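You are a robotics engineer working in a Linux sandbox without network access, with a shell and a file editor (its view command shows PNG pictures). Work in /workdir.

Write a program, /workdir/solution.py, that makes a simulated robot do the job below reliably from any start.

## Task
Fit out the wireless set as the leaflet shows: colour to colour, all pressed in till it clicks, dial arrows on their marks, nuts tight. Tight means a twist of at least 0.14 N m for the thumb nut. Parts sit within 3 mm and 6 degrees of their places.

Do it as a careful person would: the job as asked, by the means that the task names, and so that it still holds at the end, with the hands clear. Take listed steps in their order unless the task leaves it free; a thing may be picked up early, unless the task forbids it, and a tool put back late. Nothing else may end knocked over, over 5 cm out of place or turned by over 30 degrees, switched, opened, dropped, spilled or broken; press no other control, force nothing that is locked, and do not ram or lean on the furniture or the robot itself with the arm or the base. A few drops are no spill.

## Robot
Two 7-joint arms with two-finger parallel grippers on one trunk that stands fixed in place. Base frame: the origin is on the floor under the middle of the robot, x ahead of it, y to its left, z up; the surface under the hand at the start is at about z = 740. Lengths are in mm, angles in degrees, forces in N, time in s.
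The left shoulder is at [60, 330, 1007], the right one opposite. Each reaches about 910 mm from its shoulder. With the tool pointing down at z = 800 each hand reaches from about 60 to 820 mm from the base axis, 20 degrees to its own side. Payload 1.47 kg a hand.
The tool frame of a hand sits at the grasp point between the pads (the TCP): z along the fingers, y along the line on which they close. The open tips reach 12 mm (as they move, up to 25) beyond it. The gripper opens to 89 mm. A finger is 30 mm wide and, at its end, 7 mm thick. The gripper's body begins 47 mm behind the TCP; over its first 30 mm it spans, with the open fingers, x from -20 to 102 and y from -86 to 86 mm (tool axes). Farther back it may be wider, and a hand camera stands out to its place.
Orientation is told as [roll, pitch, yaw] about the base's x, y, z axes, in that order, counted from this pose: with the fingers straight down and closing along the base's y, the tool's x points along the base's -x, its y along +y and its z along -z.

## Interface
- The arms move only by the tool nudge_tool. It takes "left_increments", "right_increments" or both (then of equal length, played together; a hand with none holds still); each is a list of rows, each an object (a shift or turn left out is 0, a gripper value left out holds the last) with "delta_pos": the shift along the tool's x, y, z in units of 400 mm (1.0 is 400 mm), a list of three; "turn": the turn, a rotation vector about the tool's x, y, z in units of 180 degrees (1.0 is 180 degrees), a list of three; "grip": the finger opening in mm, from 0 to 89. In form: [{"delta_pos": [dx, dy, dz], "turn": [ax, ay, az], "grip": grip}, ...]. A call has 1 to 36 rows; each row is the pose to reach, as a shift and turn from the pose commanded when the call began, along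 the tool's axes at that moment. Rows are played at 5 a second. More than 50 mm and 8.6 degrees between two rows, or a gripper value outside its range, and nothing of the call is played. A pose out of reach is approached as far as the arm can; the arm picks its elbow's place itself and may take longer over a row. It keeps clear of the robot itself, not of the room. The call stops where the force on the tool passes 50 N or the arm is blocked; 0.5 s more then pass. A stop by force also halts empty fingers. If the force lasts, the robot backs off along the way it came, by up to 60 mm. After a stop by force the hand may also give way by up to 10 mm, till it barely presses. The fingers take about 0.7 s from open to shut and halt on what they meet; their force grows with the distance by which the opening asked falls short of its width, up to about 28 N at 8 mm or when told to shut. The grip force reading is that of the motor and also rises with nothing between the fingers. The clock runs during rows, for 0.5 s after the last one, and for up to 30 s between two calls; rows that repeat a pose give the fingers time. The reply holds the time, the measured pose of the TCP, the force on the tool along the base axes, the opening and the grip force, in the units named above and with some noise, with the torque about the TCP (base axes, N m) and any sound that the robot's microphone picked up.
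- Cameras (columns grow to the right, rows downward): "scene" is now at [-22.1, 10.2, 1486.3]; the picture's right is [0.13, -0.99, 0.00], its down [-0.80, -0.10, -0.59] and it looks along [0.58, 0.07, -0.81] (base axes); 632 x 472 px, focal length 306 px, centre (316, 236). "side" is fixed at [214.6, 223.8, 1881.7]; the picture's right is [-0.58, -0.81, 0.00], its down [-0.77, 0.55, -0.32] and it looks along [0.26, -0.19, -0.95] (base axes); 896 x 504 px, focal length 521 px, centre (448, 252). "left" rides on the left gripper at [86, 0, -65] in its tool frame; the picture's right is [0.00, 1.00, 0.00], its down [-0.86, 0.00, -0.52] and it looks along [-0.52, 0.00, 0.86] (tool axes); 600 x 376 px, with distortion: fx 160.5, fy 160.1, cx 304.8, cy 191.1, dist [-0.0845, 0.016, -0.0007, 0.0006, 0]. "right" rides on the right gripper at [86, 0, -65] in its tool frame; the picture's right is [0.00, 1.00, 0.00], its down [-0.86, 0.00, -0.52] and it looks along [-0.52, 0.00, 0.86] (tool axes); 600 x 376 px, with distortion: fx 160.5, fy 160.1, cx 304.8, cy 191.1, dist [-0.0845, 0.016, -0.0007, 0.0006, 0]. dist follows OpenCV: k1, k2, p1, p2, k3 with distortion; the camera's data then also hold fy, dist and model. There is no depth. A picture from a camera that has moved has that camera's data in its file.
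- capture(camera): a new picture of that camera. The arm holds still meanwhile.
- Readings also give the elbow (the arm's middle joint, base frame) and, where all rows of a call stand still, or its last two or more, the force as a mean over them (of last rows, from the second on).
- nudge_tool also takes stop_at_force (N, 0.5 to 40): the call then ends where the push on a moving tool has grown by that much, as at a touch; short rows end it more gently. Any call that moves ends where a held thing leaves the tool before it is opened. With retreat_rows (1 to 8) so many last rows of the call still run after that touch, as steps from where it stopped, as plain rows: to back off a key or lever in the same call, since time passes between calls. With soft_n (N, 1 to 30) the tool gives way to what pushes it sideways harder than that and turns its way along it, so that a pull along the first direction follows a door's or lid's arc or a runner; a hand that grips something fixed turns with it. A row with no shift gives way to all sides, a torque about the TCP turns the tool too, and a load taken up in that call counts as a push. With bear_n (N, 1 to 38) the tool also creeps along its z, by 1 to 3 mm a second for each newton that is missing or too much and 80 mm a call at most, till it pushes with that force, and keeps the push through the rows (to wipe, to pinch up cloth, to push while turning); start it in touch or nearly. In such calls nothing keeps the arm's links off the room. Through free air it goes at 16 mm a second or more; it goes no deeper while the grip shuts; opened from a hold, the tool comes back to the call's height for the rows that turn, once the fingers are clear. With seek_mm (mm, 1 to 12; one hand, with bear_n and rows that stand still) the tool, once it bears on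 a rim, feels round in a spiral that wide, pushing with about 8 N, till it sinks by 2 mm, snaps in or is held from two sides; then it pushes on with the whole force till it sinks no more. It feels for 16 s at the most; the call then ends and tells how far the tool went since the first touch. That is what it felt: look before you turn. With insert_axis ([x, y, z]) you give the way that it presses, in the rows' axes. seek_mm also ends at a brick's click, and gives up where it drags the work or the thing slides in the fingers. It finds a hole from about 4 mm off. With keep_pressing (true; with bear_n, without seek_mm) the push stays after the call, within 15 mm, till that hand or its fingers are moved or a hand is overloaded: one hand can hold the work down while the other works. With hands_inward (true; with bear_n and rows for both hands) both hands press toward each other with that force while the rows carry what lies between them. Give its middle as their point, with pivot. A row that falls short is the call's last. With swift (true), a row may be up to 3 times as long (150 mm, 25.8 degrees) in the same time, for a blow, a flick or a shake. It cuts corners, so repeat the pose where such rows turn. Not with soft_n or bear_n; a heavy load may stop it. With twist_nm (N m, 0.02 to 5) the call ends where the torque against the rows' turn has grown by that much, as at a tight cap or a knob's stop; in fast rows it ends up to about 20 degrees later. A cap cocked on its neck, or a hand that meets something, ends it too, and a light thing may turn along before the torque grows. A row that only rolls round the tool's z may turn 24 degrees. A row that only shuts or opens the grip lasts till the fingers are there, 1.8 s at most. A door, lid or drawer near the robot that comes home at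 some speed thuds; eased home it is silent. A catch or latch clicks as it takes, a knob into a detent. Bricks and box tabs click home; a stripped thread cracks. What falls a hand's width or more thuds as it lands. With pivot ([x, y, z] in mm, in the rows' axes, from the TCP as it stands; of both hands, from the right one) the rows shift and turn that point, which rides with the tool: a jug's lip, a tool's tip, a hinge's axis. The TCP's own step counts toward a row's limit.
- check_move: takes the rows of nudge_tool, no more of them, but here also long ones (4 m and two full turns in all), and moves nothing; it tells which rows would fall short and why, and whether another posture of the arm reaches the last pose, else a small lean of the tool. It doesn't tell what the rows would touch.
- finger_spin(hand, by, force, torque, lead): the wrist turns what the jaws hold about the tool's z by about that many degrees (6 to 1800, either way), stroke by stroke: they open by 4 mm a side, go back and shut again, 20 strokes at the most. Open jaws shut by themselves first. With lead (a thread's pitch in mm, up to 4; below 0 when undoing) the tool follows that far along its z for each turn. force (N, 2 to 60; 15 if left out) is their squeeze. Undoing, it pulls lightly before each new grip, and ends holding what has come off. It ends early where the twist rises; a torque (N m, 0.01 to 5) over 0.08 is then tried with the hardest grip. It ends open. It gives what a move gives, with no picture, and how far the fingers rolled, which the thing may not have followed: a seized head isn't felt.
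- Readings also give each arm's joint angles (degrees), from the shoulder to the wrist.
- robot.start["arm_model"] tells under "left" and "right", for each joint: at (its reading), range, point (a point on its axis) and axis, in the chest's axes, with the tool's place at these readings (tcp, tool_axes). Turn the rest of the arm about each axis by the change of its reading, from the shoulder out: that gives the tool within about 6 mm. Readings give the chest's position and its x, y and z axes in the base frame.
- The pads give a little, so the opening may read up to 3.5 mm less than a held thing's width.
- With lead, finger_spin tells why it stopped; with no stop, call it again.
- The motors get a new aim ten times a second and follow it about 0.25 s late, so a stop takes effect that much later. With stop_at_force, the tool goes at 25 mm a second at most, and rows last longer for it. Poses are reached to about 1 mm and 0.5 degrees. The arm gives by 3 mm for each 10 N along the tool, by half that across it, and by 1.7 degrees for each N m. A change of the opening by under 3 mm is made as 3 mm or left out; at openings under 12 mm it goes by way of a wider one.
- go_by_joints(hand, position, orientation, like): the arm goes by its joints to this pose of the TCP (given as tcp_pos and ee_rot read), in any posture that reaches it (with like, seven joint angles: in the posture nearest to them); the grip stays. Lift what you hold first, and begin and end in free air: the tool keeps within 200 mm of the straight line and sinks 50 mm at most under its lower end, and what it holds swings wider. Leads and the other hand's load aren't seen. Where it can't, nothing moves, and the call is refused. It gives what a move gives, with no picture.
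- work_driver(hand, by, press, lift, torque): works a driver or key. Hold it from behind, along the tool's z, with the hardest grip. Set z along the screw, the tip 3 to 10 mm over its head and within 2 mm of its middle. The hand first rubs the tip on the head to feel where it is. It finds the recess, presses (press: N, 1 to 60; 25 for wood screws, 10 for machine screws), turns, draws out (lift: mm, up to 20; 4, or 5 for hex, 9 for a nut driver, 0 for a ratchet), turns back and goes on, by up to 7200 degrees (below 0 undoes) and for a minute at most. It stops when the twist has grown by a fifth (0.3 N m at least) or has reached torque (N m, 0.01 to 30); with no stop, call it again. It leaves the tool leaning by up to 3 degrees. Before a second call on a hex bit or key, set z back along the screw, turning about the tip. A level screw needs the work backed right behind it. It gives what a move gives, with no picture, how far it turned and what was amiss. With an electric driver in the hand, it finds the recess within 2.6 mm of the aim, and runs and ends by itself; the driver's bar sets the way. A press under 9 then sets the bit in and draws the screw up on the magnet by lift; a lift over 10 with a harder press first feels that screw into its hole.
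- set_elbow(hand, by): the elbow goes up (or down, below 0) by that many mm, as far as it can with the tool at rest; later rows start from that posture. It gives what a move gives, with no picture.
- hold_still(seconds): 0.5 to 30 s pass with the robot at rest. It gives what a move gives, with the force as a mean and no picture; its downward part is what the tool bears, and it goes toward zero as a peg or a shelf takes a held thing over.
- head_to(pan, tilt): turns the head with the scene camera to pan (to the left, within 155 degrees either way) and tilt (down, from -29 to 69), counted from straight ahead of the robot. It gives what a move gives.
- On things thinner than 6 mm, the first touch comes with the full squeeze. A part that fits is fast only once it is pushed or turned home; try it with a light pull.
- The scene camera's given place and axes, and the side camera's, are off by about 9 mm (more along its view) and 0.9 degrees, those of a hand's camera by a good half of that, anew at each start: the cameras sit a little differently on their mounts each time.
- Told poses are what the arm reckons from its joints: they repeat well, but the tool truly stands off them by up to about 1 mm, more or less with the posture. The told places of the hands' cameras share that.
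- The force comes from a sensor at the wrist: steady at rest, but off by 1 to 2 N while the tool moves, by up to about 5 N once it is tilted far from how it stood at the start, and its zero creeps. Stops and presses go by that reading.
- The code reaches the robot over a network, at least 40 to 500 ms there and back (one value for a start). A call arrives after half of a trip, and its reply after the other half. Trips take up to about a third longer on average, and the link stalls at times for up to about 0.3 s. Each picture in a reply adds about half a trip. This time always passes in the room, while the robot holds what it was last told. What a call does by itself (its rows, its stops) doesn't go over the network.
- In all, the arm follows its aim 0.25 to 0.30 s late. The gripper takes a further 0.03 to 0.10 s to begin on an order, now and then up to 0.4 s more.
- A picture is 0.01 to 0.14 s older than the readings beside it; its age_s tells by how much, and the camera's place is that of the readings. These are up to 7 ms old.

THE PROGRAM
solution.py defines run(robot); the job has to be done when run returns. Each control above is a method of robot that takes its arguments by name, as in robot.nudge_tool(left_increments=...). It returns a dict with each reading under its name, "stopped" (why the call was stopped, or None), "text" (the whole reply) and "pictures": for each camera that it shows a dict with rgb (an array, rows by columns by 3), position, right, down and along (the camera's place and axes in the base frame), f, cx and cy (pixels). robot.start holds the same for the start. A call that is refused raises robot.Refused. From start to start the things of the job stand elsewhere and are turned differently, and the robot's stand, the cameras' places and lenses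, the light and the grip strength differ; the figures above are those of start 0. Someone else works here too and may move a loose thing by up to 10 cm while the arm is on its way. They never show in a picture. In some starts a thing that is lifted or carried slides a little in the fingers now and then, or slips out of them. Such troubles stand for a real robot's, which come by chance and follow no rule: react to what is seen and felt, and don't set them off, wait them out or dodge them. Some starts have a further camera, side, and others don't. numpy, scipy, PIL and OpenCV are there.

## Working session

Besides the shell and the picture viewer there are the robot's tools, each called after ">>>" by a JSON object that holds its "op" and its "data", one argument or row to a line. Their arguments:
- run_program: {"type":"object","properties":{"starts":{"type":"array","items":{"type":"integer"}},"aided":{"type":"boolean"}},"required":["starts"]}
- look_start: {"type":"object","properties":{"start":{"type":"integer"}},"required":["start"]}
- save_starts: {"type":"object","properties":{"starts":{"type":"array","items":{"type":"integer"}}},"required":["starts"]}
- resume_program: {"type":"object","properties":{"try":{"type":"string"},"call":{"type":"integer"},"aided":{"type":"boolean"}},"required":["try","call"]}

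Start 0 reads:
time: 0.0
left_tcp_pos: [385.4, 69.5, 1088.9]
left_ee_rot: [0.0, 0.0, 0.1]
left_contact_force: [0.0, -0.1, 0.1]
left_wrist_torque: [0.01, 0.0, 0.0]
left_grip_width: 88.8
left_grasp_force: 0.0
left_joint angles: [33.5, -11.9, 4.6, 109.5, 1.0, 82.3, -142.1]
left_elbow: [49.8, 331.9, 1304.0]
right_tcp_pos: [379.1, -264.9, 1071.8]
right_ee_rot: [0.0, 0.0, 0.0]
right_contact_force: [0.0, 0.0, 0.1]
right_wrist_torque: [0.01, 0.0, 0.0]
right_grip_width: 88.8
right_grasp_force: 0.0
right_joint angles: [73.1, -45.1, -40.9, 125.7, -27.6, 91.2, -139.0]
right_elbow: [41.0, -512.1, 1241.7]
chest position: [-0.1, -0.0, 1007.1]
chest axes: [[1.0, 0.0004, 0.0], [-0.0004, 1.0, 0.0], [0.0, 0.0, 1.0]]
head pan, tilt: [7.3, 54.1]
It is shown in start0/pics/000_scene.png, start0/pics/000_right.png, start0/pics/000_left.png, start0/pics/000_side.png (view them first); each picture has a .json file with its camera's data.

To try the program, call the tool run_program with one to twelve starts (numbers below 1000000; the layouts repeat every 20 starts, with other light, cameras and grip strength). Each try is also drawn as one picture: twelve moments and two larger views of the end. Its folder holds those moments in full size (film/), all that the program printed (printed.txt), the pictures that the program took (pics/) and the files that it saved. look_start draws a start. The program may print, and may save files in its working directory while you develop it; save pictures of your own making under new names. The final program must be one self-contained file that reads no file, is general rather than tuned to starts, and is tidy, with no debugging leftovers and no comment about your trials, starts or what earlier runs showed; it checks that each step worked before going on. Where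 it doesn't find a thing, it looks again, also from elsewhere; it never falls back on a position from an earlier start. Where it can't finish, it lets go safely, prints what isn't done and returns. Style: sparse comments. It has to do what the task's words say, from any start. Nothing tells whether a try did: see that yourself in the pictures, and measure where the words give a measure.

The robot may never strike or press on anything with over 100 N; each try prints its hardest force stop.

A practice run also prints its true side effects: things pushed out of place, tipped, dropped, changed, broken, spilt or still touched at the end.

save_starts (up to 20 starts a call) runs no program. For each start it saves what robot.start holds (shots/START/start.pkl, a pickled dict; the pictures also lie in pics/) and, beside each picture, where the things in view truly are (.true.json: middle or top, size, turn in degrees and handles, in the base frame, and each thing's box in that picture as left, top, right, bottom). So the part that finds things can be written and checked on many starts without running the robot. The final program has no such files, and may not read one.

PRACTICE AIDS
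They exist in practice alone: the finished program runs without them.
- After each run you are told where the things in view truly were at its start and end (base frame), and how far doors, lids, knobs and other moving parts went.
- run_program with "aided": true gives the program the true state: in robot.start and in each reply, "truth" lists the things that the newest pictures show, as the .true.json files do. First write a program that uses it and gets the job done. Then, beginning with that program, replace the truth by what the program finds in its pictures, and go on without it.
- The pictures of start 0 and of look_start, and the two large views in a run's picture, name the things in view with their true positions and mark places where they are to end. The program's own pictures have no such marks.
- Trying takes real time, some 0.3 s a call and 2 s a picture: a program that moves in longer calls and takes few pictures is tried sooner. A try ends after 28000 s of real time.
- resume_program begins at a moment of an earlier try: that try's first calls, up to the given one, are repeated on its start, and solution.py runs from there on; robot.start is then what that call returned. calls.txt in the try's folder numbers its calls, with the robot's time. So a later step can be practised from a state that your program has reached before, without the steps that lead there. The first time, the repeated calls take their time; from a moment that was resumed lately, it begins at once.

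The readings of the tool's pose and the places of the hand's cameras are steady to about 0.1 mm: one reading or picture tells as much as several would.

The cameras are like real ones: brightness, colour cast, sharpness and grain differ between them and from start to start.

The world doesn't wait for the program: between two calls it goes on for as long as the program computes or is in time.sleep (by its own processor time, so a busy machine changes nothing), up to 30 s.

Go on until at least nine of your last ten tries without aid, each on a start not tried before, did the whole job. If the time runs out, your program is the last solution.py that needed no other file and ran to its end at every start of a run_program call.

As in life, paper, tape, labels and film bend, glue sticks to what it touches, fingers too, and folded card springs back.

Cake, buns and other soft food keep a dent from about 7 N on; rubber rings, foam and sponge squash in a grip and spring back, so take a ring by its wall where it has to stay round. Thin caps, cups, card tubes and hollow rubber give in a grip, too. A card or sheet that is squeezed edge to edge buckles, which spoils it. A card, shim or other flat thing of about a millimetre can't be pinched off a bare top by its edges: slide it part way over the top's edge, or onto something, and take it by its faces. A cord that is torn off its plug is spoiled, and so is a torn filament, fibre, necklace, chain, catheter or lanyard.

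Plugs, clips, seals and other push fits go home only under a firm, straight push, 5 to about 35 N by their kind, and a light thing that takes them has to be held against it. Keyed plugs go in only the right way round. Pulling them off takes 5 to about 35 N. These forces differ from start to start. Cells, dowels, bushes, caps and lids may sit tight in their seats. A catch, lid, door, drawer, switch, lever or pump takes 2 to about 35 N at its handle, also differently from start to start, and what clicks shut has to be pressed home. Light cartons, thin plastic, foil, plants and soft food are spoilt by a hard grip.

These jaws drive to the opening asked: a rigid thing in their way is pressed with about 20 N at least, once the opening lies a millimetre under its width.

```bash
cd /workdir; ls -laR . | head -50; for f in start0/pics/*.json; do echo $f; cat $f; echo; done; nproc; free -g; python3 -c "import cv2, scipy, numpy; print(cv2.__version__, scipy.__version__, numpy.__version__)"; pip list 2>/dev/null
```

```text
.:
total 16
drwxr-xr-x  4 agent agent 4096 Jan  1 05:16 .
drwxr-xr-x 22 root  root  4096 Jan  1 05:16 ..
drwxr-xr-x  2 agent agent 4096 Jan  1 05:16 pics
drwxr-xr-x  3 agent agent 4096 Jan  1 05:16 start0

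./pics:
total 8
drwxr-xr-x 2 agent agent 4096 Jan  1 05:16 .
drwxr-xr-x 4 agent agent 4096 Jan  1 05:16 ..

./start0:
total 12
drwxr-xr-x 3 agent agent 4096 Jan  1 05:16 .
drwxr-xr-x 4 agent agent 4096 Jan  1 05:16 ..
drwxr-xr-x 2 agent agent 4096 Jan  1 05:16 pics

./start0/pics:
total 1848
drwxr-xr-x 2 agent agent   4096 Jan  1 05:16 .
drwxr-xr-x 3 agent agent   4096 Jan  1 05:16 ..
-rw-r--r-- 1 agent agent    270 Jan  1  1970 000_left.json
-rw-r--r-- 1 agent agent 377000 Jan  1  1970 000_left.png
-rw-r--r-- 1 agent agent    271 Jan  1  1970 000_right.json
-rw-r--r-- 1 agent agent 325561 Jan  1  1970 000_right.png
-rw-r--r-- 1 agent agent    194 Jan  1  1970 000_scene.json
-rw-r--r-- 1 agent agent 437996 Jan  1  1970 000_scene.png
-rw-r--r-- 1 agent agent    196 Jan  1  1970 000_side.json
-rw-r--r-- 1 agent agent 720276 Jan  1  1970 000_side.png
start0/pics/000_left.json
{"position": [299.0, 68.9, 1153.6], "right": [-0.0009, 1.0, 0.0002], "down": [0.8552, 0.0007, 0.5183], "along": [0.5183, 0.0007, -0.8552], "f": 160.5, "cx": 304.8, "cy": 191.1, "fy": 160.1, "dist": [-0.0845, 0.016, -0.0007, 0.0006, 0], "model": "radial", "age_s": 0.032}
start0/pics/000_right.json
{"position": [292.7, -265.0, 1136.2], "right": [-0.0002, 1.0, 0.0013], "down": [0.855, -0.0005, 0.5185], "along": [0.5185, 0.0013, -0.855], "f": 160.5, "cx": 304.8, "cy": 191.1, "fy": 160.1, "dist": [-0.0845, 0.016, -0.0007, 0.0006, 0], "model": "radial", "age_s": 0.023}
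start0/pics/000_scene.json
{"position": [-22.1, 10.2, 1486.3], "right": [0.1275, -0.9918, 0.0], "down": [-0.8039, -0.1033, -0.5858], "along": [0.581, 0.0747, -0.8105], "f": 305.5, "cx": 316.0, "cy": 236.0, "age_s": 0.036}
start0/pics/000_side.json
{"position": [214.6, 223.8, 1881.7], "right": [-0.5828, -0.8126, 0.0], "down": [-0.7687, 0.5513, -0.3243], "along": [0.2635, -0.189, -0.9459], "f": 521.2, "cx": 448.0, "cy": 252.0, "age_s": 0.027}
2
               total        used        free      shared  buff/cache   available
Mem:               3           0           3           0           0           3
Swap:              0           0           0
4.12.0 1.16.1 2.3.5
```

View /workdir/start0/pics/000_scene.png

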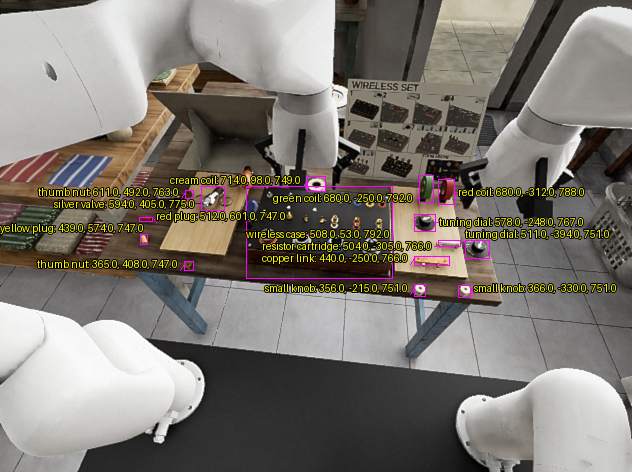

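View /workdir/start0/pics/000_right.png

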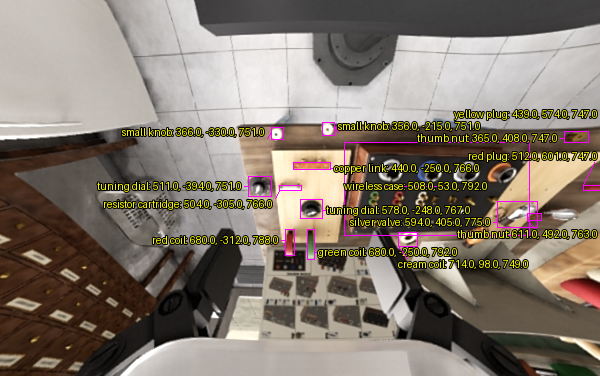

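View /workdir/start0/pics/000_left.png

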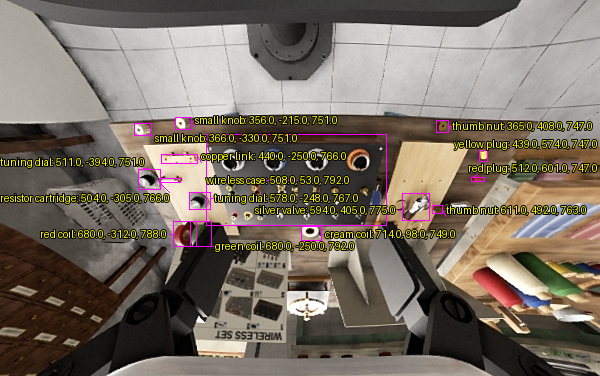

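View /workdir/start0/pics/000_side.png

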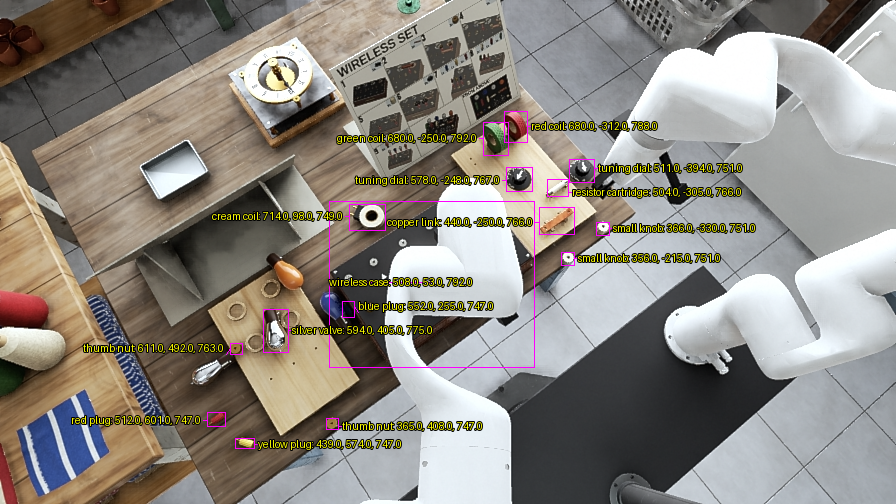

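>>> {"op": "save_starts", "data": {
  "starts": [0,1,2,3,4,5,6,7,8,9,10,11,12,13,14,15,16,17,18,19]
}}

```text
shots/0: start.pkl, pics/000_scene.true.json, pics/000_right.true.json, pics/000_left.true.json, pics/000_side.true.json
shots/1: start.pkl, pics/000_scene.true.json, pics/000_right.true.json, pics/000_left.true.json, pics/000_side.true.json
shots/2: start.pkl, pics/000_scene.true.json, pics/000_right.true.json, pics/000_left.true.json, pics/000_side.true.json
shots/3: start.pkl, pics/000_scene.true.json, pics/000_right.true.json, pics/000_left.true.json, pics/000_side.true.json
shots/4: start.pkl, pics/000_scene.true.json, pics/000_right.true.json, pics/000_left.true.json, pics/000_side.true.json
shots/5: start.pkl, pics/000_scene.true.json, pics/000_right.true.json, pics/000_left.true.json, pics/000_side.true.json
shots/6: start.pkl, pics/000_scene.true.json, pics/000_right.true.json, pics/000_left.true.json, pics/000_side.true.json
shots/7: start.pkl, pics/000_scene.true.json, pics/000_right.true.json, pics/000_left.true.json, pics/000_side.true.json
shots/8: start.pkl, pics/000_scene.true.json, pics/000_right.true.json, pics/000_left.true.json, pics/000_side.true.json
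shots/9: start.pkl, pics/000_scene.true.json, pics/000_right.true.json, pics/000_left.true.json, pics/000_side.true.json
shots/10: start.pkl, pics/000_scene.true.json, pics/000_right.true.json, pics/000_left.true.json, pics/000_side.true.json
shots/11: start.pkl, pics/000_scene.true.json, pics/000_right.true.json, pics/000_left.true.json, pics/000_side.true.json
shots/12: start.pkl, pics/000_scene.true.json, pics/000_right.true.json, pics/000_left.true.json, pics/000_side.true.json
shots/13: start.pkl, pics/000_scene.true.json, pics/000_right.true.json, pics/000_left.true.json, pics/000_side.true.json
shots/14: start.pkl, pics/000_scene.true.json, pics/000_right.true.json, pics/000_left.true.json, pics/000_side.true.json
shots/15: start.pkl, pics/000_scene.true.json, pics/000_right.true.json, pics/000_left.true.json, pics/000_side.true.json
shots/16: start.pkl, pics/000_scene.true.json, pics/000_right.true.json, pics/000_left.true.json, pics/000_side.true.json
shots/17: start.pkl, pics/000_scene.true.json, pics/000_right.true.json, pics/000_left.true.json, pics/000_side.true.json
shots/18: start.pkl, pics/000_scene.true.json, pics/000_right.true.json, pics/000_left.true.json, pics/000_side.true.json
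shots/19: start.pkl, pics/000_scene.true.json, pics/000_right.true.json, pics/000_left.true.json, pics/000_side.true.json
```

```bash
cd /workdir; ls shots/0 shots/0/pics; for f in shots/0/pics/*.true.json; do echo $f; cat $f; echo; done; python3 -c "
import pickle
d=pickle.load(open('shots/0/start.pkl','rb'))
for k,v in d.items():
    if k=='pictures':
        for c,p in v.items(): print(c,{kk:(vv if kk!='rgb' else vv.shape) for kk,vv in p.items()})
    else: print(k,':',v)
"
```

```text
shots/0:
pics
start.pkl

shots/0/pics:
000_left.json
000_left.png
000_left.true.json
000_right.json
000_right.png
000_right.true.json
000_scene.json
000_scene.png
000_scene.true.json
000_side.json
000_side.png
000_side.true.json
shots/0/pics/000_left.true.json
{"time_s": 0.0, "things": [{"name": "wireless case", "centre": [508.0, 53.0, 792.0], "size": [390.0, 240.0, 104.0], "yaw": 90.0, "tilt": 0, "foot_top_z": [740.0, 844.0], "box": [206, 134, 386, 225]}, {"name": "copper link", "centre": [440.0, -250.0, 766.0], "size": [90.0, 16.0, 5.0], "yaw": -90.0, "tilt": 0, "foot_top_z": [764.0, 769.0], "box": [161, 154, 197, 163]}, {"name": "thumb nut", "centre": [365.0, 408.0, 747.0], "size": [21.0, 22.0, 15.0], "yaw": 150.0, "tilt": 0, "foot_top_z": [740.0, 755.0], "box": [436, 120, 448, 132]}, {"name": "thumb nut", "centre": [611.0, 492.0, 763.0], "size": [21.0, 22.0, 15.0], "yaw": -133.0, "tilt": 0, "foot_top_z": [756.0, 771.0], "box": [432, 205, 442, 213]}, {"name": "resistor cartridge", "centre": [504.0, -305.0, 766.0], "size": [56.0, 12.0, 12.0], "yaw": -90.0, "tilt": 4, "foot_top_z": [760.0, 772.0], "box": [159, 178, 180, 182]}, {"name": "small knob", "centre": [356.0, -215.0, 751.0], "size": [24.0, 24.0, 23.0], "yaw": -126.0, "tilt": 180, "foot_top_z": [740.0, 763.0], "box": [175, 117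, 191, 129]}, {"name": "small knob", "centre": [366.0, -330.0, 751.0], "size": [24.0, 24.0, 23.0], "yaw": 70.0, "tilt": 180, "foot_top_z": [740.0, 763.0], "box": [134, 123, 151, 135]}, {"name": "tuning dial", "centre": [578.0, -248.0, 767.0], "size": [62.0, 62.0, 23.0], "yaw": 24.0, "tilt": 0, "foot_top_z": [756.0, 779.0], "box": [189, 192, 210, 209]}, {"name": "tuning dial", "centre": [511.0, -394.0, 751.0], "size": [62.0, 62.0, 23.0], "yaw": 64.0, "tilt": 0, "foot_top_z": [740.0, 763.0], "box": [138, 169, 160, 189]}, {"name": "red plug", "centre": [512.0, 601.0, 747.0], "size": [14.0, 14.0, 38.0], "yaw": 6.0, "tilt": 89, "foot_top_z": [738.0, 755.0], "box": [471, 177, 484, 181]}, {"name": "yellow plug", "centre": [439.0, 574.0, 747.0], "size": [14.0, 14.0, 38.0], "yaw": 122.0, "tilt": 89, "foot_top_z": [738.0, 755.0], "box": [479, 150, 487, 161]}, {"name": "blue plug", "centre": [552.0, 255.0, 747.0], "size": [14.0, 14.0, 38.0], "yaw": -94.0, "tilt": 89, "foot_top_z": [736.0, 757.0]}, {"name": "green coil", "centre": [680.0, -250.0, 792.0], "size": [19.0, 72.0, 96.0], "yaw": -90.0, "tilt": 0, "foot_top_z": [744.0, 840.0], "box": [190, 221, 211, 246]}, {"name": "red coil", "centre": [680.0, -312.0, 788.0], "size": [19.0, 64.0, 88.0], "yaw": -90.0, "tilt": 0, "foot_top_z": [744.0, 832.0], "box": [173, 221, 196, 246]}, {"name": "cream coil", "centre": [714.0, 98.0, 749.0], "size": [19.0, 56.0, 81.0], "yaw": 29.0, "tilt": 90, "foot_top_z": [740.0, 759.0], "box": [301, 226, 321, 240]}, {"name": "silver valve", "centre": [594.0, 405.0, 775.0], "size": [44.0, 44.0, 93.0], "yaw": -72.0, "tilt": 83, "foot_top_z": [744.0, 806.0], "box": [402, 193, 429, 220]}]}
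shots/0/pics/000_right.true.json
{"time_s": 0.0, "things": [{"name": "wireless case", "centre": [508.0, 53.0, 792.0], "size": [390.0, 240.0, 104.0], "yaw": 90.0, "tilt": 0, "foot_top_z": [740.0, 844.0], "box": [344, 142, 529, 235]}, {"name": "copper link", "centre": [440.0, -250.0, 766.0], "size": [90.0, 16.0, 5.0], "yaw": -90.0, "tilt": 0, "foot_top_z": [764.0, 769.0], "box": [293, 162, 330, 169]}, {"name": "thumb nut", "centre": [365.0, 408.0, 747.0], "size": [21.0, 22.0, 15.0], "yaw": 150.0, "tilt": 0, "foot_top_z": [740.0, 755.0], "box": [564, 131, 588, 142]}, {"name": "thumb nut", "centre": [611.0, 492.0, 763.0], "size": [21.0, 22.0, 15.0], "yaw": -133.0, "tilt": 0, "foot_top_z": [756.0, 771.0], "box": [527, 213, 541, 220]}, {"name": "resistor cartridge", "centre": [504.0, -305.0, 766.0], "size": [56.0, 12.0, 12.0], "yaw": -90.0, "tilt": 4, "foot_top_z": [760.0, 772.0], "box": [279, 185, 301, 190]}, {"name": "small knob", "centre": [356.0, -215.0, 751.0], "size": [24.0, 24.0, 23.0], "yaw": -126.0, "tilt": 180, "foot_top_z": [740.0, 763.0], "box": [322, 122, 334, 135]}, {"name": "small knob", "centre": [366.0, -330.0, 751.0], "size": [24.0, 24.0, 23.0], "yaw": 70.0, "tilt": 180, "foot_top_z": [740.0, 763.0], "box": [271, 127, 283, 139]}, {"name": "tuning dial", "centre": [578.0, -248.0, 767.0], "size": [62.0, 62.0, 23.0], "yaw": 24.0, "tilt": 0, "foot_top_z": [756.0, 779.0], "box": [300, 199, 322, 218]}, {"name": "tuning dial", "centre": [511.0, -394.0, 751.0], "size": [62.0, 62.0, 23.0], "yaw": 64.0, "tilt": 0, "foot_top_z": [740.0, 763.0], "box": [248, 176, 271, 196]}, {"name": "red plug", "centre": [512.0, 601.0, 747.0], "size": [14.0, 14.0, 38.0], "yaw": 6.0, "tilt": 89, "foot_top_z": [738.0, 755.0], "box": [583, 185, 605, 190]}, {"name": "yellow plug", "centre":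 [439.0, 574.0, 747.0], "size": [14.0, 14.0, 38.0], "yaw": 122.0, "tilt": 89, "foot_top_z": [738.0, 755.0], "box": [611, 156, 632, 169]}, {"name": "blue plug", "centre": [552.0, 255.0, 747.0], "size": [14.0, 14.0, 38.0], "yaw": -94.0, "tilt": 89, "foot_top_z": [736.0, 757.0]}, {"name": "green coil", "centre": [680.0, -250.0, 792.0], "size": [19.0, 72.0, 96.0], "yaw": -90.0, "tilt": 0, "foot_top_z": [744.0, 840.0], "box": [307, 229, 314, 259]}, {"name": "red coil", "centre": [680.0, -312.0, 788.0], "size": [19.0, 64.0, 88.0], "yaw": -90.0, "tilt": 0, "foot_top_z": [744.0, 832.0], "box": [285, 229, 294, 255]}, {"name": "cream coil", "centre": [714.0, 98.0, 749.0], "size": [19.0, 56.0, 81.0], "yaw": 29.0, "tilt": 90, "foot_top_z": [740.0, 759.0], "box": [398, 232, 417, 246]}, {"name": "silver valve", "centre": [594.0, 405.0, 775.0], "size": [44.0, 44.0, 93.0], "yaw": -72.0, "tilt": 83, "foot_top_z": [744.0, 806.0], "box": [497, 201, 537, 227]}]}
shots/0/pics/000_scene.true.json
{"time_s": 0.0, "things": [{"name": "wireless case", "centre": [508.0, 53.0, 792.0], "size": [390.0, 240.0, 104.0], "yaw": 90.0, "tilt": 0, "foot_top_z": [740.0, 844.0], "box": [246, 186, 392, 278]}, {"name": "copper link", "centre": [440.0, -250.0, 766.0], "size": [90.0, 16.0, 5.0], "yaw": -90.0, "tilt": 0, "foot_top_z": [764.0, 769.0], "box": [414, 256, 449, 265]}, {"name": "thumb nut", "centre": [365.0, 408.0, 747.0], "size": [21.0, 22.0, 15.0], "yaw": 150.0, "tilt": 0, "foot_top_z": [740.0, 755.0], "box": [184, 261, 193, 270]}, {"name": "thumb nut", "centre": [611.0, 492.0, 763.0], "size": [21.0, 22.0, 15.0], "yaw": -133.0, "tilt": 0, "foot_top_z": [756.0, 771.0], "box": [185, 190, 193, 198]}, {"name": "resistor cartridge", "centre": [504.0, -305.0, 766.0], "size": [56.0, 12.0, 12.0], "yaw": -90.0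, "tilt": 4, "foot_top_z": [760.0, 772.0], "box": [438, 240, 460, 246]}, {"name": "small knob", "centre": [356.0, -215.0, 751.0], "size": [24.0, 24.0, 23.0], "yaw": -126.0, "tilt": 180, "foot_top_z": [740.0, 763.0], "box": [414, 284, 425, 296]}, {"name": "small knob", "centre": [366.0, -330.0, 751.0], "size": [24.0, 24.0, 23.0], "yaw": 70.0, "tilt": 180, "foot_top_z": [740.0, 763.0], "box": [458, 285, 470, 297]}, {"name": "tuning dial", "centre": [578.0, -248.0, 767.0], "size": [62.0, 62.0, 23.0], "yaw": 24.0, "tilt": 0, "foot_top_z": [756.0, 779.0], "box": [414, 214, 435, 231]}, {"name": "tuning dial", "centre": [511.0, -394.0, 751.0], "size": [62.0, 62.0, 23.0], "yaw": 64.0, "tilt": 0, "foot_top_z": [740.0, 763.0], "box": [465, 240, 489, 258]}, {"name": "red plug", "centre": [512.0, 601.0, 747.0], "size": [14.0, 14.0, 38.0], "yaw": 6.0, "tilt": 89, "foot_top_z": [738.0, 755.0], "box": [139, 217, 152, 221]}, {"name": "yellow plug", "centre": [439.0, 574.0, 747.0], "size": [14.0, 14.0, 38.0], "yaw": 122.0, "tilt": 89, "foot_top_z": [738.0, 755.0], "box": [140, 234, 147, 244]}, {"name": "blue plug", "centre": [552.0, 255.0, 747.0], "size": [14.0, 14.0, 38.0], "yaw": -94.0, "tilt": 89, "foot_top_z": [736.0, 757.0]}, {"name": "green coil", "centre": [680.0, -250.0, 792.0], "size": [19.0, 72.0, 96.0], "yaw": -90.0, "tilt": 0, "foot_top_z": [744.0, 840.0], "box": [419, 175, 433, 202]}, {"name": "red coil", "centre": [680.0, -312.0, 788.0], "size": [19.0, 64.0, 88.0], "yaw": -90.0, "tilt": 0, "foot_top_z": [744.0, 832.0], "box": [438, 179, 454, 204]}, {"name": "cream coil", "centre": [714.0, 98.0, 749.0], "size": [19.0, 56.0, 81.0], "yaw": 29.0, "tilt": 90, "foot_top_z": [740.0, 759.0], "box": [307, 176, 325, 191]}, {"name": "silver valve", "centre": [594.0, 405.0, 775.0], "size":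 [44.0, 44.0, 93.0], "yaw": -72.0, "tilt": 83, "foot_top_z": [744.0, 806.0], "box": [201, 186, 224, 210]}]}
shots/0/pics/000_side.true.json
{"time_s": 0.0, "things": [{"name": "wireless case", "centre": [508.0, 53.0, 792.0], "size": [390.0, 240.0, 104.0], "yaw": 90.0, "tilt": 0, "foot_top_z": [740.0, 844.0], "box": [329, 201, 534, 367]}, {"name": "copper link", "centre": [440.0, -250.0, 766.0], "size": [90.0, 16.0, 5.0], "yaw": -90.0, "tilt": 0, "foot_top_z": [764.0, 769.0], "box": [539, 207, 574, 234]}, {"name": "thumb nut", "centre": [365.0, 408.0, 747.0], "size": [21.0, 22.0, 15.0], "yaw": 150.0, "tilt": 0, "foot_top_z": [740.0, 755.0], "box": [326, 418, 338, 429]}, {"name": "thumb nut", "centre": [611.0, 492.0, 763.0], "size": [21.0, 22.0, 15.0], "yaw": -133.0, "tilt": 0, "foot_top_z": [756.0, 771.0], "box": [230, 343, 242, 354]}, {"name": "resistor cartridge", "centre": [504.0, -305.0, 766.0], "size": [56.0, 12.0, 12.0], "yaw": -90.0, "tilt": 4, "foot_top_z": [760.0, 772.0], "box": [547, 179, 568, 196]}, {"name": "small knob", "centre": [356.0, -215.0, 751.0], "size": [24.0, 24.0, 23.0], "yaw": -126.0, "tilt": 180, "foot_top_z": [740.0, 763.0], "box": [561, 252, 574, 265]}, {"name": "small knob", "centre": [366.0, -330.0, 751.0], "size": [24.0, 24.0, 23.0], "yaw": 70.0, "tilt": 180, "foot_top_z": [740.0, 763.0], "box": [596, 222, 609, 235]}, {"name": "tuning dial", "centre": [578.0, -248.0, 767.0], "size": [62.0, 62.0, 23.0], "yaw": 24.0, "tilt": 0, "foot_top_z": [756.0, 779.0], "box": [506, 167, 532, 191]}, {"name": "tuning dial", "centre": [511.0, -394.0, 751.0], "size": [62.0, 62.0, 23.0], "yaw": 64.0, "tilt": 0, "foot_top_z": [740.0, 763.0], "box": [569, 159, 594, 182]}, {"name": "red plug", "centre": [512.0, 601.0, 747.0], "size": [14.0, 14.0, 38.0], "yaw": 6.0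, "tilt": 89, "foot_top_z": [738.0, 755.0], "box": [207, 412, 225, 426]}, {"name": "yellow plug", "centre": [439.0, 574.0, 747.0], "size": [14.0, 14.0, 38.0], "yaw": 122.0, "tilt": 89, "foot_top_z": [738.0, 755.0], "box": [235, 438, 254, 448]}, {"name": "blue plug", "centre": [552.0, 255.0, 747.0], "size": [14.0, 14.0, 38.0], "yaw": -94.0, "tilt": 89, "foot_top_z": [736.0, 757.0], "box": [342, 301, 354, 317]}, {"name": "green coil", "centre": [680.0, -250.0, 792.0], "size": [19.0, 72.0, 96.0], "yaw": -90.0, "tilt": 0, "foot_top_z": [744.0, 840.0], "box": [483, 122, 508, 155]}, {"name": "red coil", "centre": [680.0, -312.0, 788.0], "size": [19.0, 64.0, 88.0], "yaw": -90.0, "tilt": 0, "foot_top_z": [744.0, 832.0], "box": [504, 111, 527, 142]}, {"name": "cream coil", "centre": [714.0, 98.0, 749.0], "size": [19.0, 56.0, 81.0], "yaw": 29.0, "tilt": 90, "foot_top_z": [740.0, 759.0], "box": [349, 204, 385, 230]}, {"name": "silver valve", "centre": [594.0, 405.0, 775.0], "size": [44.0, 44.0, 93.0], "yaw": -72.0, "tilt": 83, "foot_top_z": [744.0, 806.0], "box": [263, 309, 288, 352]}]}
stopped : None
text : time: 0.0
left_tcp_pos: [385.4, 69.5, 1088.9]
left_ee_rot: [0.0, 0.0, 0.1]
left_contact_force: [0.0, -0.1, 0.1]
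left_wrist_torque: [0.01, 0.0, 0.0]
left_grip_width: 88.8
left_grasp_force: 0.0
left_joint angles: [33.5, -11.9, 4.6, 109.5, 1.0, 82.3, -142.1]
left_elbow: [49.8, 331.9, 1304.0]
right_tcp_pos: [379.1, -264.9, 1071.8]
right_ee_rot: [0.0, 0.0, 0.0]
right_contact_force: [0.0, 0.0, 0.1]
right_wrist_torque: [0.01, 0.0, 0.0]
right_grip_width: 88.8
right_grasp_force: 0.0
right_joint angles: [73.1, -45.1, -40.9, 125.7, -27.6, 91.2, -139.0]
right_elbow: [41.0, -512.1, 1241.7]
chest position: [-0.1, -0.0, 1007.1]
chest axes: [[1.0, 0.0004, 0.0], [-0.0004, 1.0, 0.0], [0.0, 0.0, 1.0]]
head pan, tilt: [7.3, 54.1]
time : 0.0
left_tcp_pos : [385.4, 69.5, 1088.9]
left_ee_rot : [0.0, 0.0, 0.1]
left_contact_force : [0.0, -0.1, 0.1]
left_wrist_torque : [0.01, 0.0, 0.0]
left_grip_width : 88.8
left_grasp_force : 0.0
left_joint angles : [33.5, -11.9, 4.6, 109.5, 1.0, 82.3, -142.1]
left_elbow : [49.8, 331.9, 1304.0]
right_tcp_pos : [379.1, -264.9, 1071.8]
right_ee_rot : [0.0, 0.0, 0.0]
right_contact_force : [0.0, 0.0, 0.1]
right_wrist_torque : [0.01, 0.0, 0.0]
right_grip_width : 88.8
right_grasp_force : 0.0
right_joint angles : [73.1, -45.1, -40.9, 125.7, -27.6, 91.2, -139.0]
right_elbow : [41.0, -512.1, 1241.7]
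chest position : [-0.1, -0.0, 1007.1]
chest axes : [[1.0, 0.0004, 0.0], [-0.0004, 1.0, 0.0], [0.0, 0.0, 1.0]]
head pan, tilt : [7.3, 54.1]
scene {'position': array([ -22.1,   10.2, 1486.3]), 'right': array([ 0.1275, -0.9918,  0.    ]), 'down': array([-0.8039, -0.1033, -0.5858]), 'along': array([ 0.581 ,  0.0747, -0.8105]), 'f': 305.5, 'cx': 316.0, 'cy': 236.0, 'age_s': 0.036, 'rgb': (472, 632, 3)}
right {'position': array([ 292.7, -265. , 1136.2]), 'right': array([-2.0e-04,  1.0e+00,  1.3e-03]), 'down': array([ 8.550e-01, -5.000e-04,  5.185e-01]), 'along': array([ 0.5185,  0.0013, -0.855 ]), 'f': 160.5, 'cx': 304.8, 'cy': 191.1, 'fy': 160.1, 'dist': array([-0.0845,  0.016 , -0.0007,  0.0006,  0.    ]), 'model': 'radial', 'age_s': 0.023, 'rgb': (376, 600, 3)}
left {'position': array([ 299. ,   68.9, 1153.6]), 'right': array([-9.e-04,  1.e+00,  2.e-04]), 'down': array([8.552e-01, 7.000e-04, 5.183e-01]), 'along': array([ 5.183e-01,  7.000e-04, -8.552e-01]), 'f': 160.5, 'cx': 304.8, 'cy': 191.1, 'fy': 160.1, 'dist': array([-0.0845,  0.016 , -0.0007,  0.0006,  0.    ]), 'model': 'radial', 'age_s': 0.032, 'rgb': (376, 600, 3)}
side {'position': array([ 214.6,  223.8, 1881.7]), 'right': array([-0.5828, -0.8126,  0.    ]), 'down': array([-0.7687,  0.5513, -0.3243]), 'along': array([ 0.2635, -0.189 , -0.9459]), 'f': 521.2, 'cx': 448.0, 'cy': 252.0, 'age_s': 0.027, 'rgb': (504, 896, 3)}
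arm_model : {'left': {'at': [33.48, -11.89, 4.59, 109.53, 0.96, 82.31, -142.11], 'range': [[-175.0, 175.0], [-116.0, 118.0], [-175.0, 175.0], [-3.0, 181.0], [-175.0, 175.0], [-95.0, 178.0], [-175.0, 175.0]], 'point': [[60.0, 330.0, 0.0], [60.0, 330.0, 0.0], [9.6, 363.3, 286.7], [50.0, 331.6, 297.5], [325.5, 115.9, 328.6], [325.5, 115.9, 328.6], [385.5, 69.3, 231.6]], 'axis': [[0.0, 0.0, -1.0], [0.5516, 0.8341, 0.0], [0.1719, -0.1137, -0.9785], [0.6152, 0.7882, 0.0165], [-0.7826, 0.608, 0.1335], [0.6135, 0.7897, 0.0], [-0.0002, 0.0002, 1.0]], 'slides': [False, False, False, False, False, False, False], 'tcp': [385.5, 69.3, 81.8], 'tool_axes': [[-1.0, -0.0007, -0.0002], [-0.0007, 1.0, -0.0002], [0.0002, -0.0002, -1.0]]}, 'right': {'at': [73.11, -45.05, -40.89, 125.67, -27.6, 91.25, -139.02], 'range': [[-175.0, 175.0], [-116.0, 118.0], [-175.0, 175.0], [-3.0, 181.0], [-175.0, 175.0], [-95.0, 178.0], [-175.0, 175.0]], 'point': [[60.0, -330.0, 0.0], [60.0, -330.0, 0.0], [-0.2, -528.4, 207.0], [40.8, -511.6, 235.1], [321.7, -315.2, 311.5], [321.7, -315.2, 311.5], [379.1, -265.3, 214.6]], 'axis': [[0.0, 0.0, 1.0], [-0.9569, 0.2905, 0.0], [-0.2056, -0.6772, 0.7065], [-0.589, 0.6621, 0.4633], [0.7548, 0.6556, 0.0227], [-0.6558, 0.755, 0.0001], [0.0006, 0.0007, -1.0]], 'slides': [False, False, False, False, False, False, False], 'tcp': [379.2, -265.2, 64.8], 'tool_axes': [[-1.0, 0.0, -0.0006], [0.0, 1.0, 0.0007], [0.0006, 0.0007, -1.0]]}}
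```

```bash
cd /workdir; mkdir -p v; python3 -c "
import pickle, json, cv2, numpy as np, glob
for s in range(20):
    d=pickle.load(open(f'shots/{s}/start.pkl','rb'))
    print('---',s, list(d['pictures'].keys()), d['left_tcp_pos'], d['right_tcp_pos'], d['chest position'], d['head pan, tilt'], d['pictures']['left']['f'], d['pictures']['scene']['f'])
    T={}
    for f in glob.glob(f'shots/{s}/pics/*.true.json'):
        for t in json.load(open(f))['things']:
            T[(t['name'],tuple(t['centre']))]=t
    for k in sorted(T):
        t=T[k]; print('   ',t['name'],t['centre'],t['size'],t['yaw'],t['tilt'],{a:b for a,b in t.items() if a not in ('name','centre','size','yaw','tilt','box','foot_top_z')} or '')
" | head -130
```

```text
--- 0 ['scene', 'right', 'left', 'side'] [385.4, 69.5, 1088.9] [379.1, -264.9, 1071.8] [-0.1, -0.0, 1007.1] [7.3, 54.1] 160.5 305.5
    blue plug [552.0, 255.0, 747.0] [14.0, 14.0, 38.0] -94.0 89 
    copper link [440.0, -250.0, 766.0] [90.0, 16.0, 5.0] -90.0 0 
    cream coil [714.0, 98.0, 749.0] [19.0, 56.0, 81.0] 29.0 90 
    green coil [680.0, -250.0, 792.0] [19.0, 72.0, 96.0] -90.0 0 
    red coil [680.0, -312.0, 788.0] [19.0, 64.0, 88.0] -90.0 0 
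    red plug [512.0, 601.0, 747.0] [14.0, 14.0, 38.0] 6.0 89 
    resistor cartridge [504.0, -305.0, 766.0] [56.0, 12.0, 12.0] -90.0 4 
    silver valve [594.0, 405.0, 775.0] [44.0, 44.0, 93.0] -72.0 83 
    small knob [356.0, -215.0, 751.0] [24.0, 24.0, 23.0] -126.0 180 
    small knob [366.0, -330.0, 751.0] [24.0, 24.0, 23.0] 70.0 180 
    thumb nut [365.0, 408.0, 747.0] [21.0, 22.0, 15.0] 150.0 0 
    thumb nut [611.0, 492.0, 763.0] [21.0, 22.0, 15.0] -133.0 0 
    tuning dial [511.0, -394.0, 751.0] [62.0, 62.0, 23.0] 64.0 0 
    tuning dial [578.0, -248.0, 767.0] [62.0, 62.0, 23.0] 24.0 0 
    wireless case [508.0, 53.0, 792.0] [390.0, 240.0, 104.0] 90.0 0 
    yellow plug [439.0, 574.0, 747.0] [14.0, 14.0, 38.0] 122.0 89 
--- 1 ['scene', 'right', 'left', 'side'] [414.1, 206.7, 1040.1] [370.6, -126.7, 1107.2] [0.1, -0.1, 1006.9] [8.8, 54.4] 160.5 321.7
    blue plug [352.0, 277.0, 747.0] [14.0, 14.0, 38.0] -100.0 89 
    copper link [390.0, -200.0, 766.0] [90.0, 16.0, 5.0] -90.0 0 
    cream coil [375.0, -352.0, 749.0] [19.0, 56.0, 81.0] 85.0 90 
    green coil [630.0, -200.0, 792.0] [19.0, 72.0, 96.0] -90.0 0 
    red coil [630.0, -262.0, 788.0] [19.0, 64.0, 88.0] -90.0 0 
    red plug [312.0, 334.0, 747.0] [14.0, 14.0, 38.0] -178.0 89 
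    resistor cartridge [454.0, -255.0, 766.0] [56.0, 12.0, 12.0] -90.0 4 
    silver valve [489.0, 604.0, 759.0] [44.0, 44.0, 93.0] 34.0 83 
    small knob [513.0, -83.0, 752.0] [24.0, 24.0, 23.0] -114.0 89 
    small knob [644.0, -90.0, 751.0] [24.0, 24.0, 23.0] 115.0 0 
    thumb nut [481.0, 353.0, 750.0] [21.0, 22.0, 15.0] 107.0 46 
    thumb nut [570.0, 607.0, 747.0] [21.0, 22.0, 15.0] 147.0 0 
    tuning dial [359.0, -78.0, 760.0] [62.0, 62.0, 23.0] 88.0 17 
    tuning dial [602.0, -326.0, 759.0] [62.0, 62.0, 23.0] 112.0 16 
    wireless case [545.0, 130.0, 792.0] [390.0, 240.0, 104.0] -90.0 0 
    yellow plug [329.0, 163.0, 747.0] [14.0, 14.0, 38.0] -94.0 89 
--- 2 ['scene', 'right', 'left', 'side'] [484.6, 312.5, 1028.0] [434.0, -162.4, 1032.4] [-0.0, 0.1, 1007.1] [14.3, 50.9] 160.5 242.4
    blue plug [505.0, 642.0, 747.0] [14.0, 14.0, 38.0] 163.0 89 
    copper link [440.0, -150.0, 766.0] [90.0, 16.0, 5.0] -90.0 0 
    cream coil [695.0, 162.0, 749.0] [19.0, 56.0, 81.0] -53.0 90 
    green coil [680.0, -150.0, 792.0] [19.0, 72.0, 96.0] -90.0 0 
    red coil [680.0, -212.0, 788.0] [19.0, 64.0, 88.0] -90.0 0 
    red plug [695.0, 312.0, 747.0] [14.0, 14.0, 38.0] 15.0 89 
    resistor cartridge [503.0, -205.0, 766.0] [56.0, 12.0, 12.0] -90.0 4 
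    silver valve [611.0, 656.0, 759.0] [44.0, 44.0, 93.0] 147.0 83 
    small knob [675.0, 73.0, 751.0] [24.0, 24.0, 23.0] -100.0 0 
    small knob [712.0, -22.0, 751.0] [24.0, 24.0, 23.0] 132.0 0 
    thumb nut [464.0, 513.0, 763.0] [21.0, 22.0, 15.0] -76.0 0 
    thumb nut [562.0, 652.0, 747.0] [21.0, 22.0, 15.0] 100.0 0 
    tuning dial [568.0, -252.0, 765.0] [62.0, 62.0, 23.0] 179.0 29 
    tuning dial [654.0, -295.0, 751.0] [62.0, 62.0, 23.0] -18.0 0 
    wireless case [493.0, 178.0, 792.0] [390.0, 240.0, 104.0] 84.0 0 
    yellow plug [698.0, 640.0, 747.0] [14.0, 14.0, 38.0] 123.0 89 
--- 3 ['scene', 'right', 'left', 'side'] [342.9, 189.6, 1117.9] [451.1, -103.1, 1021.3] [-0.0, -0.1, 1007.1] [10.4, 50.9] 160.5 273.9
    blue plug [434.0, 314.0, 747.0] [14.0, 14.0, 38.0] -124.0 89 
    copper link [490.0, -150.0, 766.0] [90.0, 16.0, 5.0] -90.0 0 
    cream coil [577.0, -300.0, 749.0] [19.0, 56.0, 81.0] -91.0 90 
    green coil [730.0, -150.0, 792.0] [19.0, 72.0, 96.0] -90.0 0 
    red coil [730.0, -212.0, 788.0] [19.0, 64.0, 88.0] -90.0 0 
    red plug [436.0, 517.0, 747.0] [14.0, 14.0, 38.0] 162.0 89 
    resistor cartridge [553.0, -205.0, 766.0] [56.0, 12.0, 12.0] -90.0 4 
    silver valve [496.0, 438.0, 775.0] [44.0, 44.0, 93.0] 108.0 83 
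    small knob [424.0, -12.0, 751.0] [24.0, 24.0, 23.0] -48.0 0 
    small knob [516.0, -281.0, 751.0] [24.0, 24.0, 23.0] 157.0 180 
    thumb nut [462.0, 227.0, 747.0] [21.0, 22.0, 15.0] 51.0 0 
    thumb nut [676.0, 417.0, 763.0] [21.0, 22.0, 15.0] -9.0 0 
    tuning dial [626.0, -164.0, 767.0] [62.0, 62.0, 23.0] -62.0 0 
    tuning dial [681.0, -275.0, 759.0] [62.0, 62.0, 23.0] -104.0 16 
    wireless case [643.0, 165.0, 792.0] [390.0, 240.0, 104.0] -87.0 0 
    yellow plug [419.0, 468.0, 747.0] [14.0, 14.0, 38.0] -151.0 89 
--- 4 ['scene', 'right', 'left', 'side'] [424.5, 184.8, 1024.3] [392.7, -245.3, 1058.3] [0.0, -0.2, 1007.1] [12.0, 51.9] 160.5 324.8
    blue plug [392.0, 298.0, 747.0] [14.0, 14.0, 38.0] 80.0 89 
    copper link [443.0, -199.0, 766.0] [90.0, 16.0, 5.0] -88.0 0 
    cream coil [697.0, -361.0, 749.0] [19.0, 56.0, 81.0] -9.0 90 
    green coil [683.0, -191.0, 792.0] [19.0, 72.0, 96.0] -88.0 0 
    red coil [685.0, -253.0, 788.0] [19.0, 64.0, 88.0] -88.0 0 
    red plug [434.0, 308.0, 747.0] [14.0, 14.0, 38.0] 173.0 89 
    resistor cartridge [508.0, -252.0, 766.0] [56.0, 12.0, 12.0] -88.0 4 
    silver valve [656.0, 606.0, 759.0] [44.0, 44.0, 93.0] -95.0 83 
    small knob [457.0, -51.0, 751.0] [24.0, 24.0, 23.0] -168.0 180 
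    small knob [675.0, -120.0, 767.0] [24.0, 24.0, 23.0] 149.0 0 
    thumb nut [486.0, 602.0, 747.0] [21.0, 22.0, 15.0] 7.0 0 
    thumb nut [543.0, 612.0, 747.0] [21.0, 22.0, 15.0] -96.0 0 
    tuning dial [568.0, -123.0, 767.0] [62.0, 62.0, 23.0] -160.0 0 
    tuning dial [589.0, -242.0, 767.0] [62.0, 62.0, 23.0] -38.0 0 
    wireless case [595.0, 130.0, 792.0] [390.0, 240.0, 104.0] -90.0 0 
    yellow plug [396.0, 339.0, 747.0] [14.0, 14.0, 38.0] -118.0 89 
--- 5 ['scene', 'right', 'left', 'side'] [493.8, 307.6, 1023.4] [382.0, -86.0, 1092.0] [0.1, -0.0, 1007.1] [16.8, 53.3] 160.5 275.5
    blue plug [458.0, 295.0, 747.0] [14.0, 14.0, 38.0] 125.0 89 
    copper link [499.0, -204.0, 766.0] [90.0, 16.0, 5.0] -86.0 0 
    cream coil [431.0, -221.0, 749.0] [19.0, 56.0, 81.0] 90.0 90 
    green coil [739.0, -186.0, 792.0] [19.0, 72.0, 96.0] -86.0 0 
    red coil [743.0, -248.0, 788.0] [19.0, 64.0, 88.0] -86.0 0 
    red plug [465.0, 158.0, 747.0] [14.0, 14.0, 38.0] -96.0 89 
    resistor cartridge [567.0, -254.0, 766.0] [56.0, 12.0, 12.0] -86.0 4 
    silver valve [572.0, 590.0, 759.0] [44.0, 44.0, 93.0] 124.0 83 
    small knob [621.0, -349.0, 751.0] [24.0, 24.0, 23.0] 1.0 0 
    small knob [685.0, -108.0, 767.0] [24.0, 24.0, 23.0] -102.0 0 
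    thumb nut [411.0, 403.0, 747.0] [21.0, 22.0, 15.0] 59.0 0 
    thumb nut [415.0, 491.0, 747.0] [21.0, 22.0, 15.0] 107.0 180 
    tuning dial [474.0, -12.0, 751.0] [62.0, 62.0, 23.0] 169.0 0 
    tuning dial [629.0, -232.0, 767.0] [62.0, 62.0, 23.0] -75.0 0 
    wireless case [645.0, 130.0, 792.0] [390.0, 240.0, 104.0] -90.0 0 
    yellow plug [465.0, 353.0, 747.0] [14.0, 14.0, 38.0] -131.0 89 
--- 6 ['scene', 'right', 'left', 'side'] [444.4, 129.4, 1030.7] [347.4, -181.1, 1112.2] [0.2, -0.0, 1007.2] [7.9, 53.5] 160.5 311.6
    blue plug [313.0, 374.0, 747.0] [14.0, 14.0, 38.0] -168.0 89 
    copper link [388.0, -271.0, 766.0] [90.0, 16.0, 5.0] -91.0 0 
    cream coil [668.0, -121.0, 749.0] [19.0, 56.0, 81.0] -59.0 90 
    green coil [628.0, -274.0, 792.0] [19.0, 72.0, 96.0] -91.0 0 
    red coil [627.0, -336.0, 788.0] [19.0, 64.0, 88.0] -91.0 0 
    red plug [487.0, 554.0, 747.0] [14.0, 14.0, 38.0] 61.0 89 
    resistor cartridge [451.0, -327.0, 766.0] [56.0, 12.0, 12.0] -91.0 4 
    silver valve [404.0, 545.0, 759.0] [44.0, 44.0, 93.0] -73.0 83 
    small knob [451.0, -397.0, 752.0] [24.0, 24.0, 23.0] -11.0 90 
    small knob [622.0, -384.0, 751.0] [24.0, 24.0, 23.0] -94.0 0 
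    thumb nut [313.0, 162.0, 747.0] [21.0, 22.0, 15.0] 85.0 0 
    thumb nut [365.0, 458.0, 763.0] [21.0, 22.0, 15.0] -121.0 0 
    tuning dial [534.0, -225.0, 767.0] [62.0, 62.0, 23.0] -126.0 0 
    tuning dial [540.0, -409.0, 751.0] [62.0, 62.0, 23.0] -114.0 0 
    wireless case [487.0, 92.0, 792.0] [390.0, 240.0, 104.0] 88.0 0 
    yellow plug [668.0, 76.0, 747.0] [14.0, 14.0, 38.0] -77.0 89 
--- 7 ['scene', 'right', 'left', 'side'] [399.0, 234.1, 1069.5] [369.6, -127.6, 1103.0] [-0.1, 0.1, 1007.1] [22.3, 58.1] 160.5 304.0
    blue plug [620.0, 679.0, 747.0] [14.0, 14.0, 38.0] -159.0 89 
    copper link [326.0, -90.0, 766.0] [90.0, 16.0, 5.0] -92.0 0 
    cream coil [568.0, -35.0, 784.0] [19.0, 56.0, 81.0] -92.0 0 
    green coil [566.0, -97.0, 792.0] [19.0, 72.0, 96.0] -92.0 0 
    red coil [564.0, -159.0, 788.0] [19.0, 64.0, 88.0] -92.0 0 
    red plug [326.0, 193.0, 747.0] [14.0, 14.0, 38.0] -59.0 89 
    resistor cartridge [388.0, -147.0, 766.0] [56.0, 12.0, 12.0] -92.0 4 
    silver valve [322.0, 672.0, 766.0] [44.0, 44.0, 93.0] 124.0 102 
    small knob [310.0, 77.0, 751.0] [24.0, 24.0, 23.0] 80.0 0 
    small knob [409.0, -228.0, 751.0] [24.0, 24.0, 23.0] -24.0 0 Exception ignored on flushing sys.stdout:
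BrokenPipeError: [Errno 32] Broken pipe
```

```bash
cd /workdir; python3 -c "
import cv2
im=cv2.imread('shots/0/pics/000_side.png')
cv2.imwrite('v/a.png',cv2.resize(im[0:260,300:640],None,fx=4,fy=4,interpolation=cv2.INTER_CUBIC))
im=cv2.imread('shots/0/pics/000_scene.png')
cv2.imwrite('v/b.png',cv2.resize(im[70:310,130:510],None,fx=4,fy=4,interpolation=cv2.INTER_CUBIC))
"
```

```text
(no output)
```

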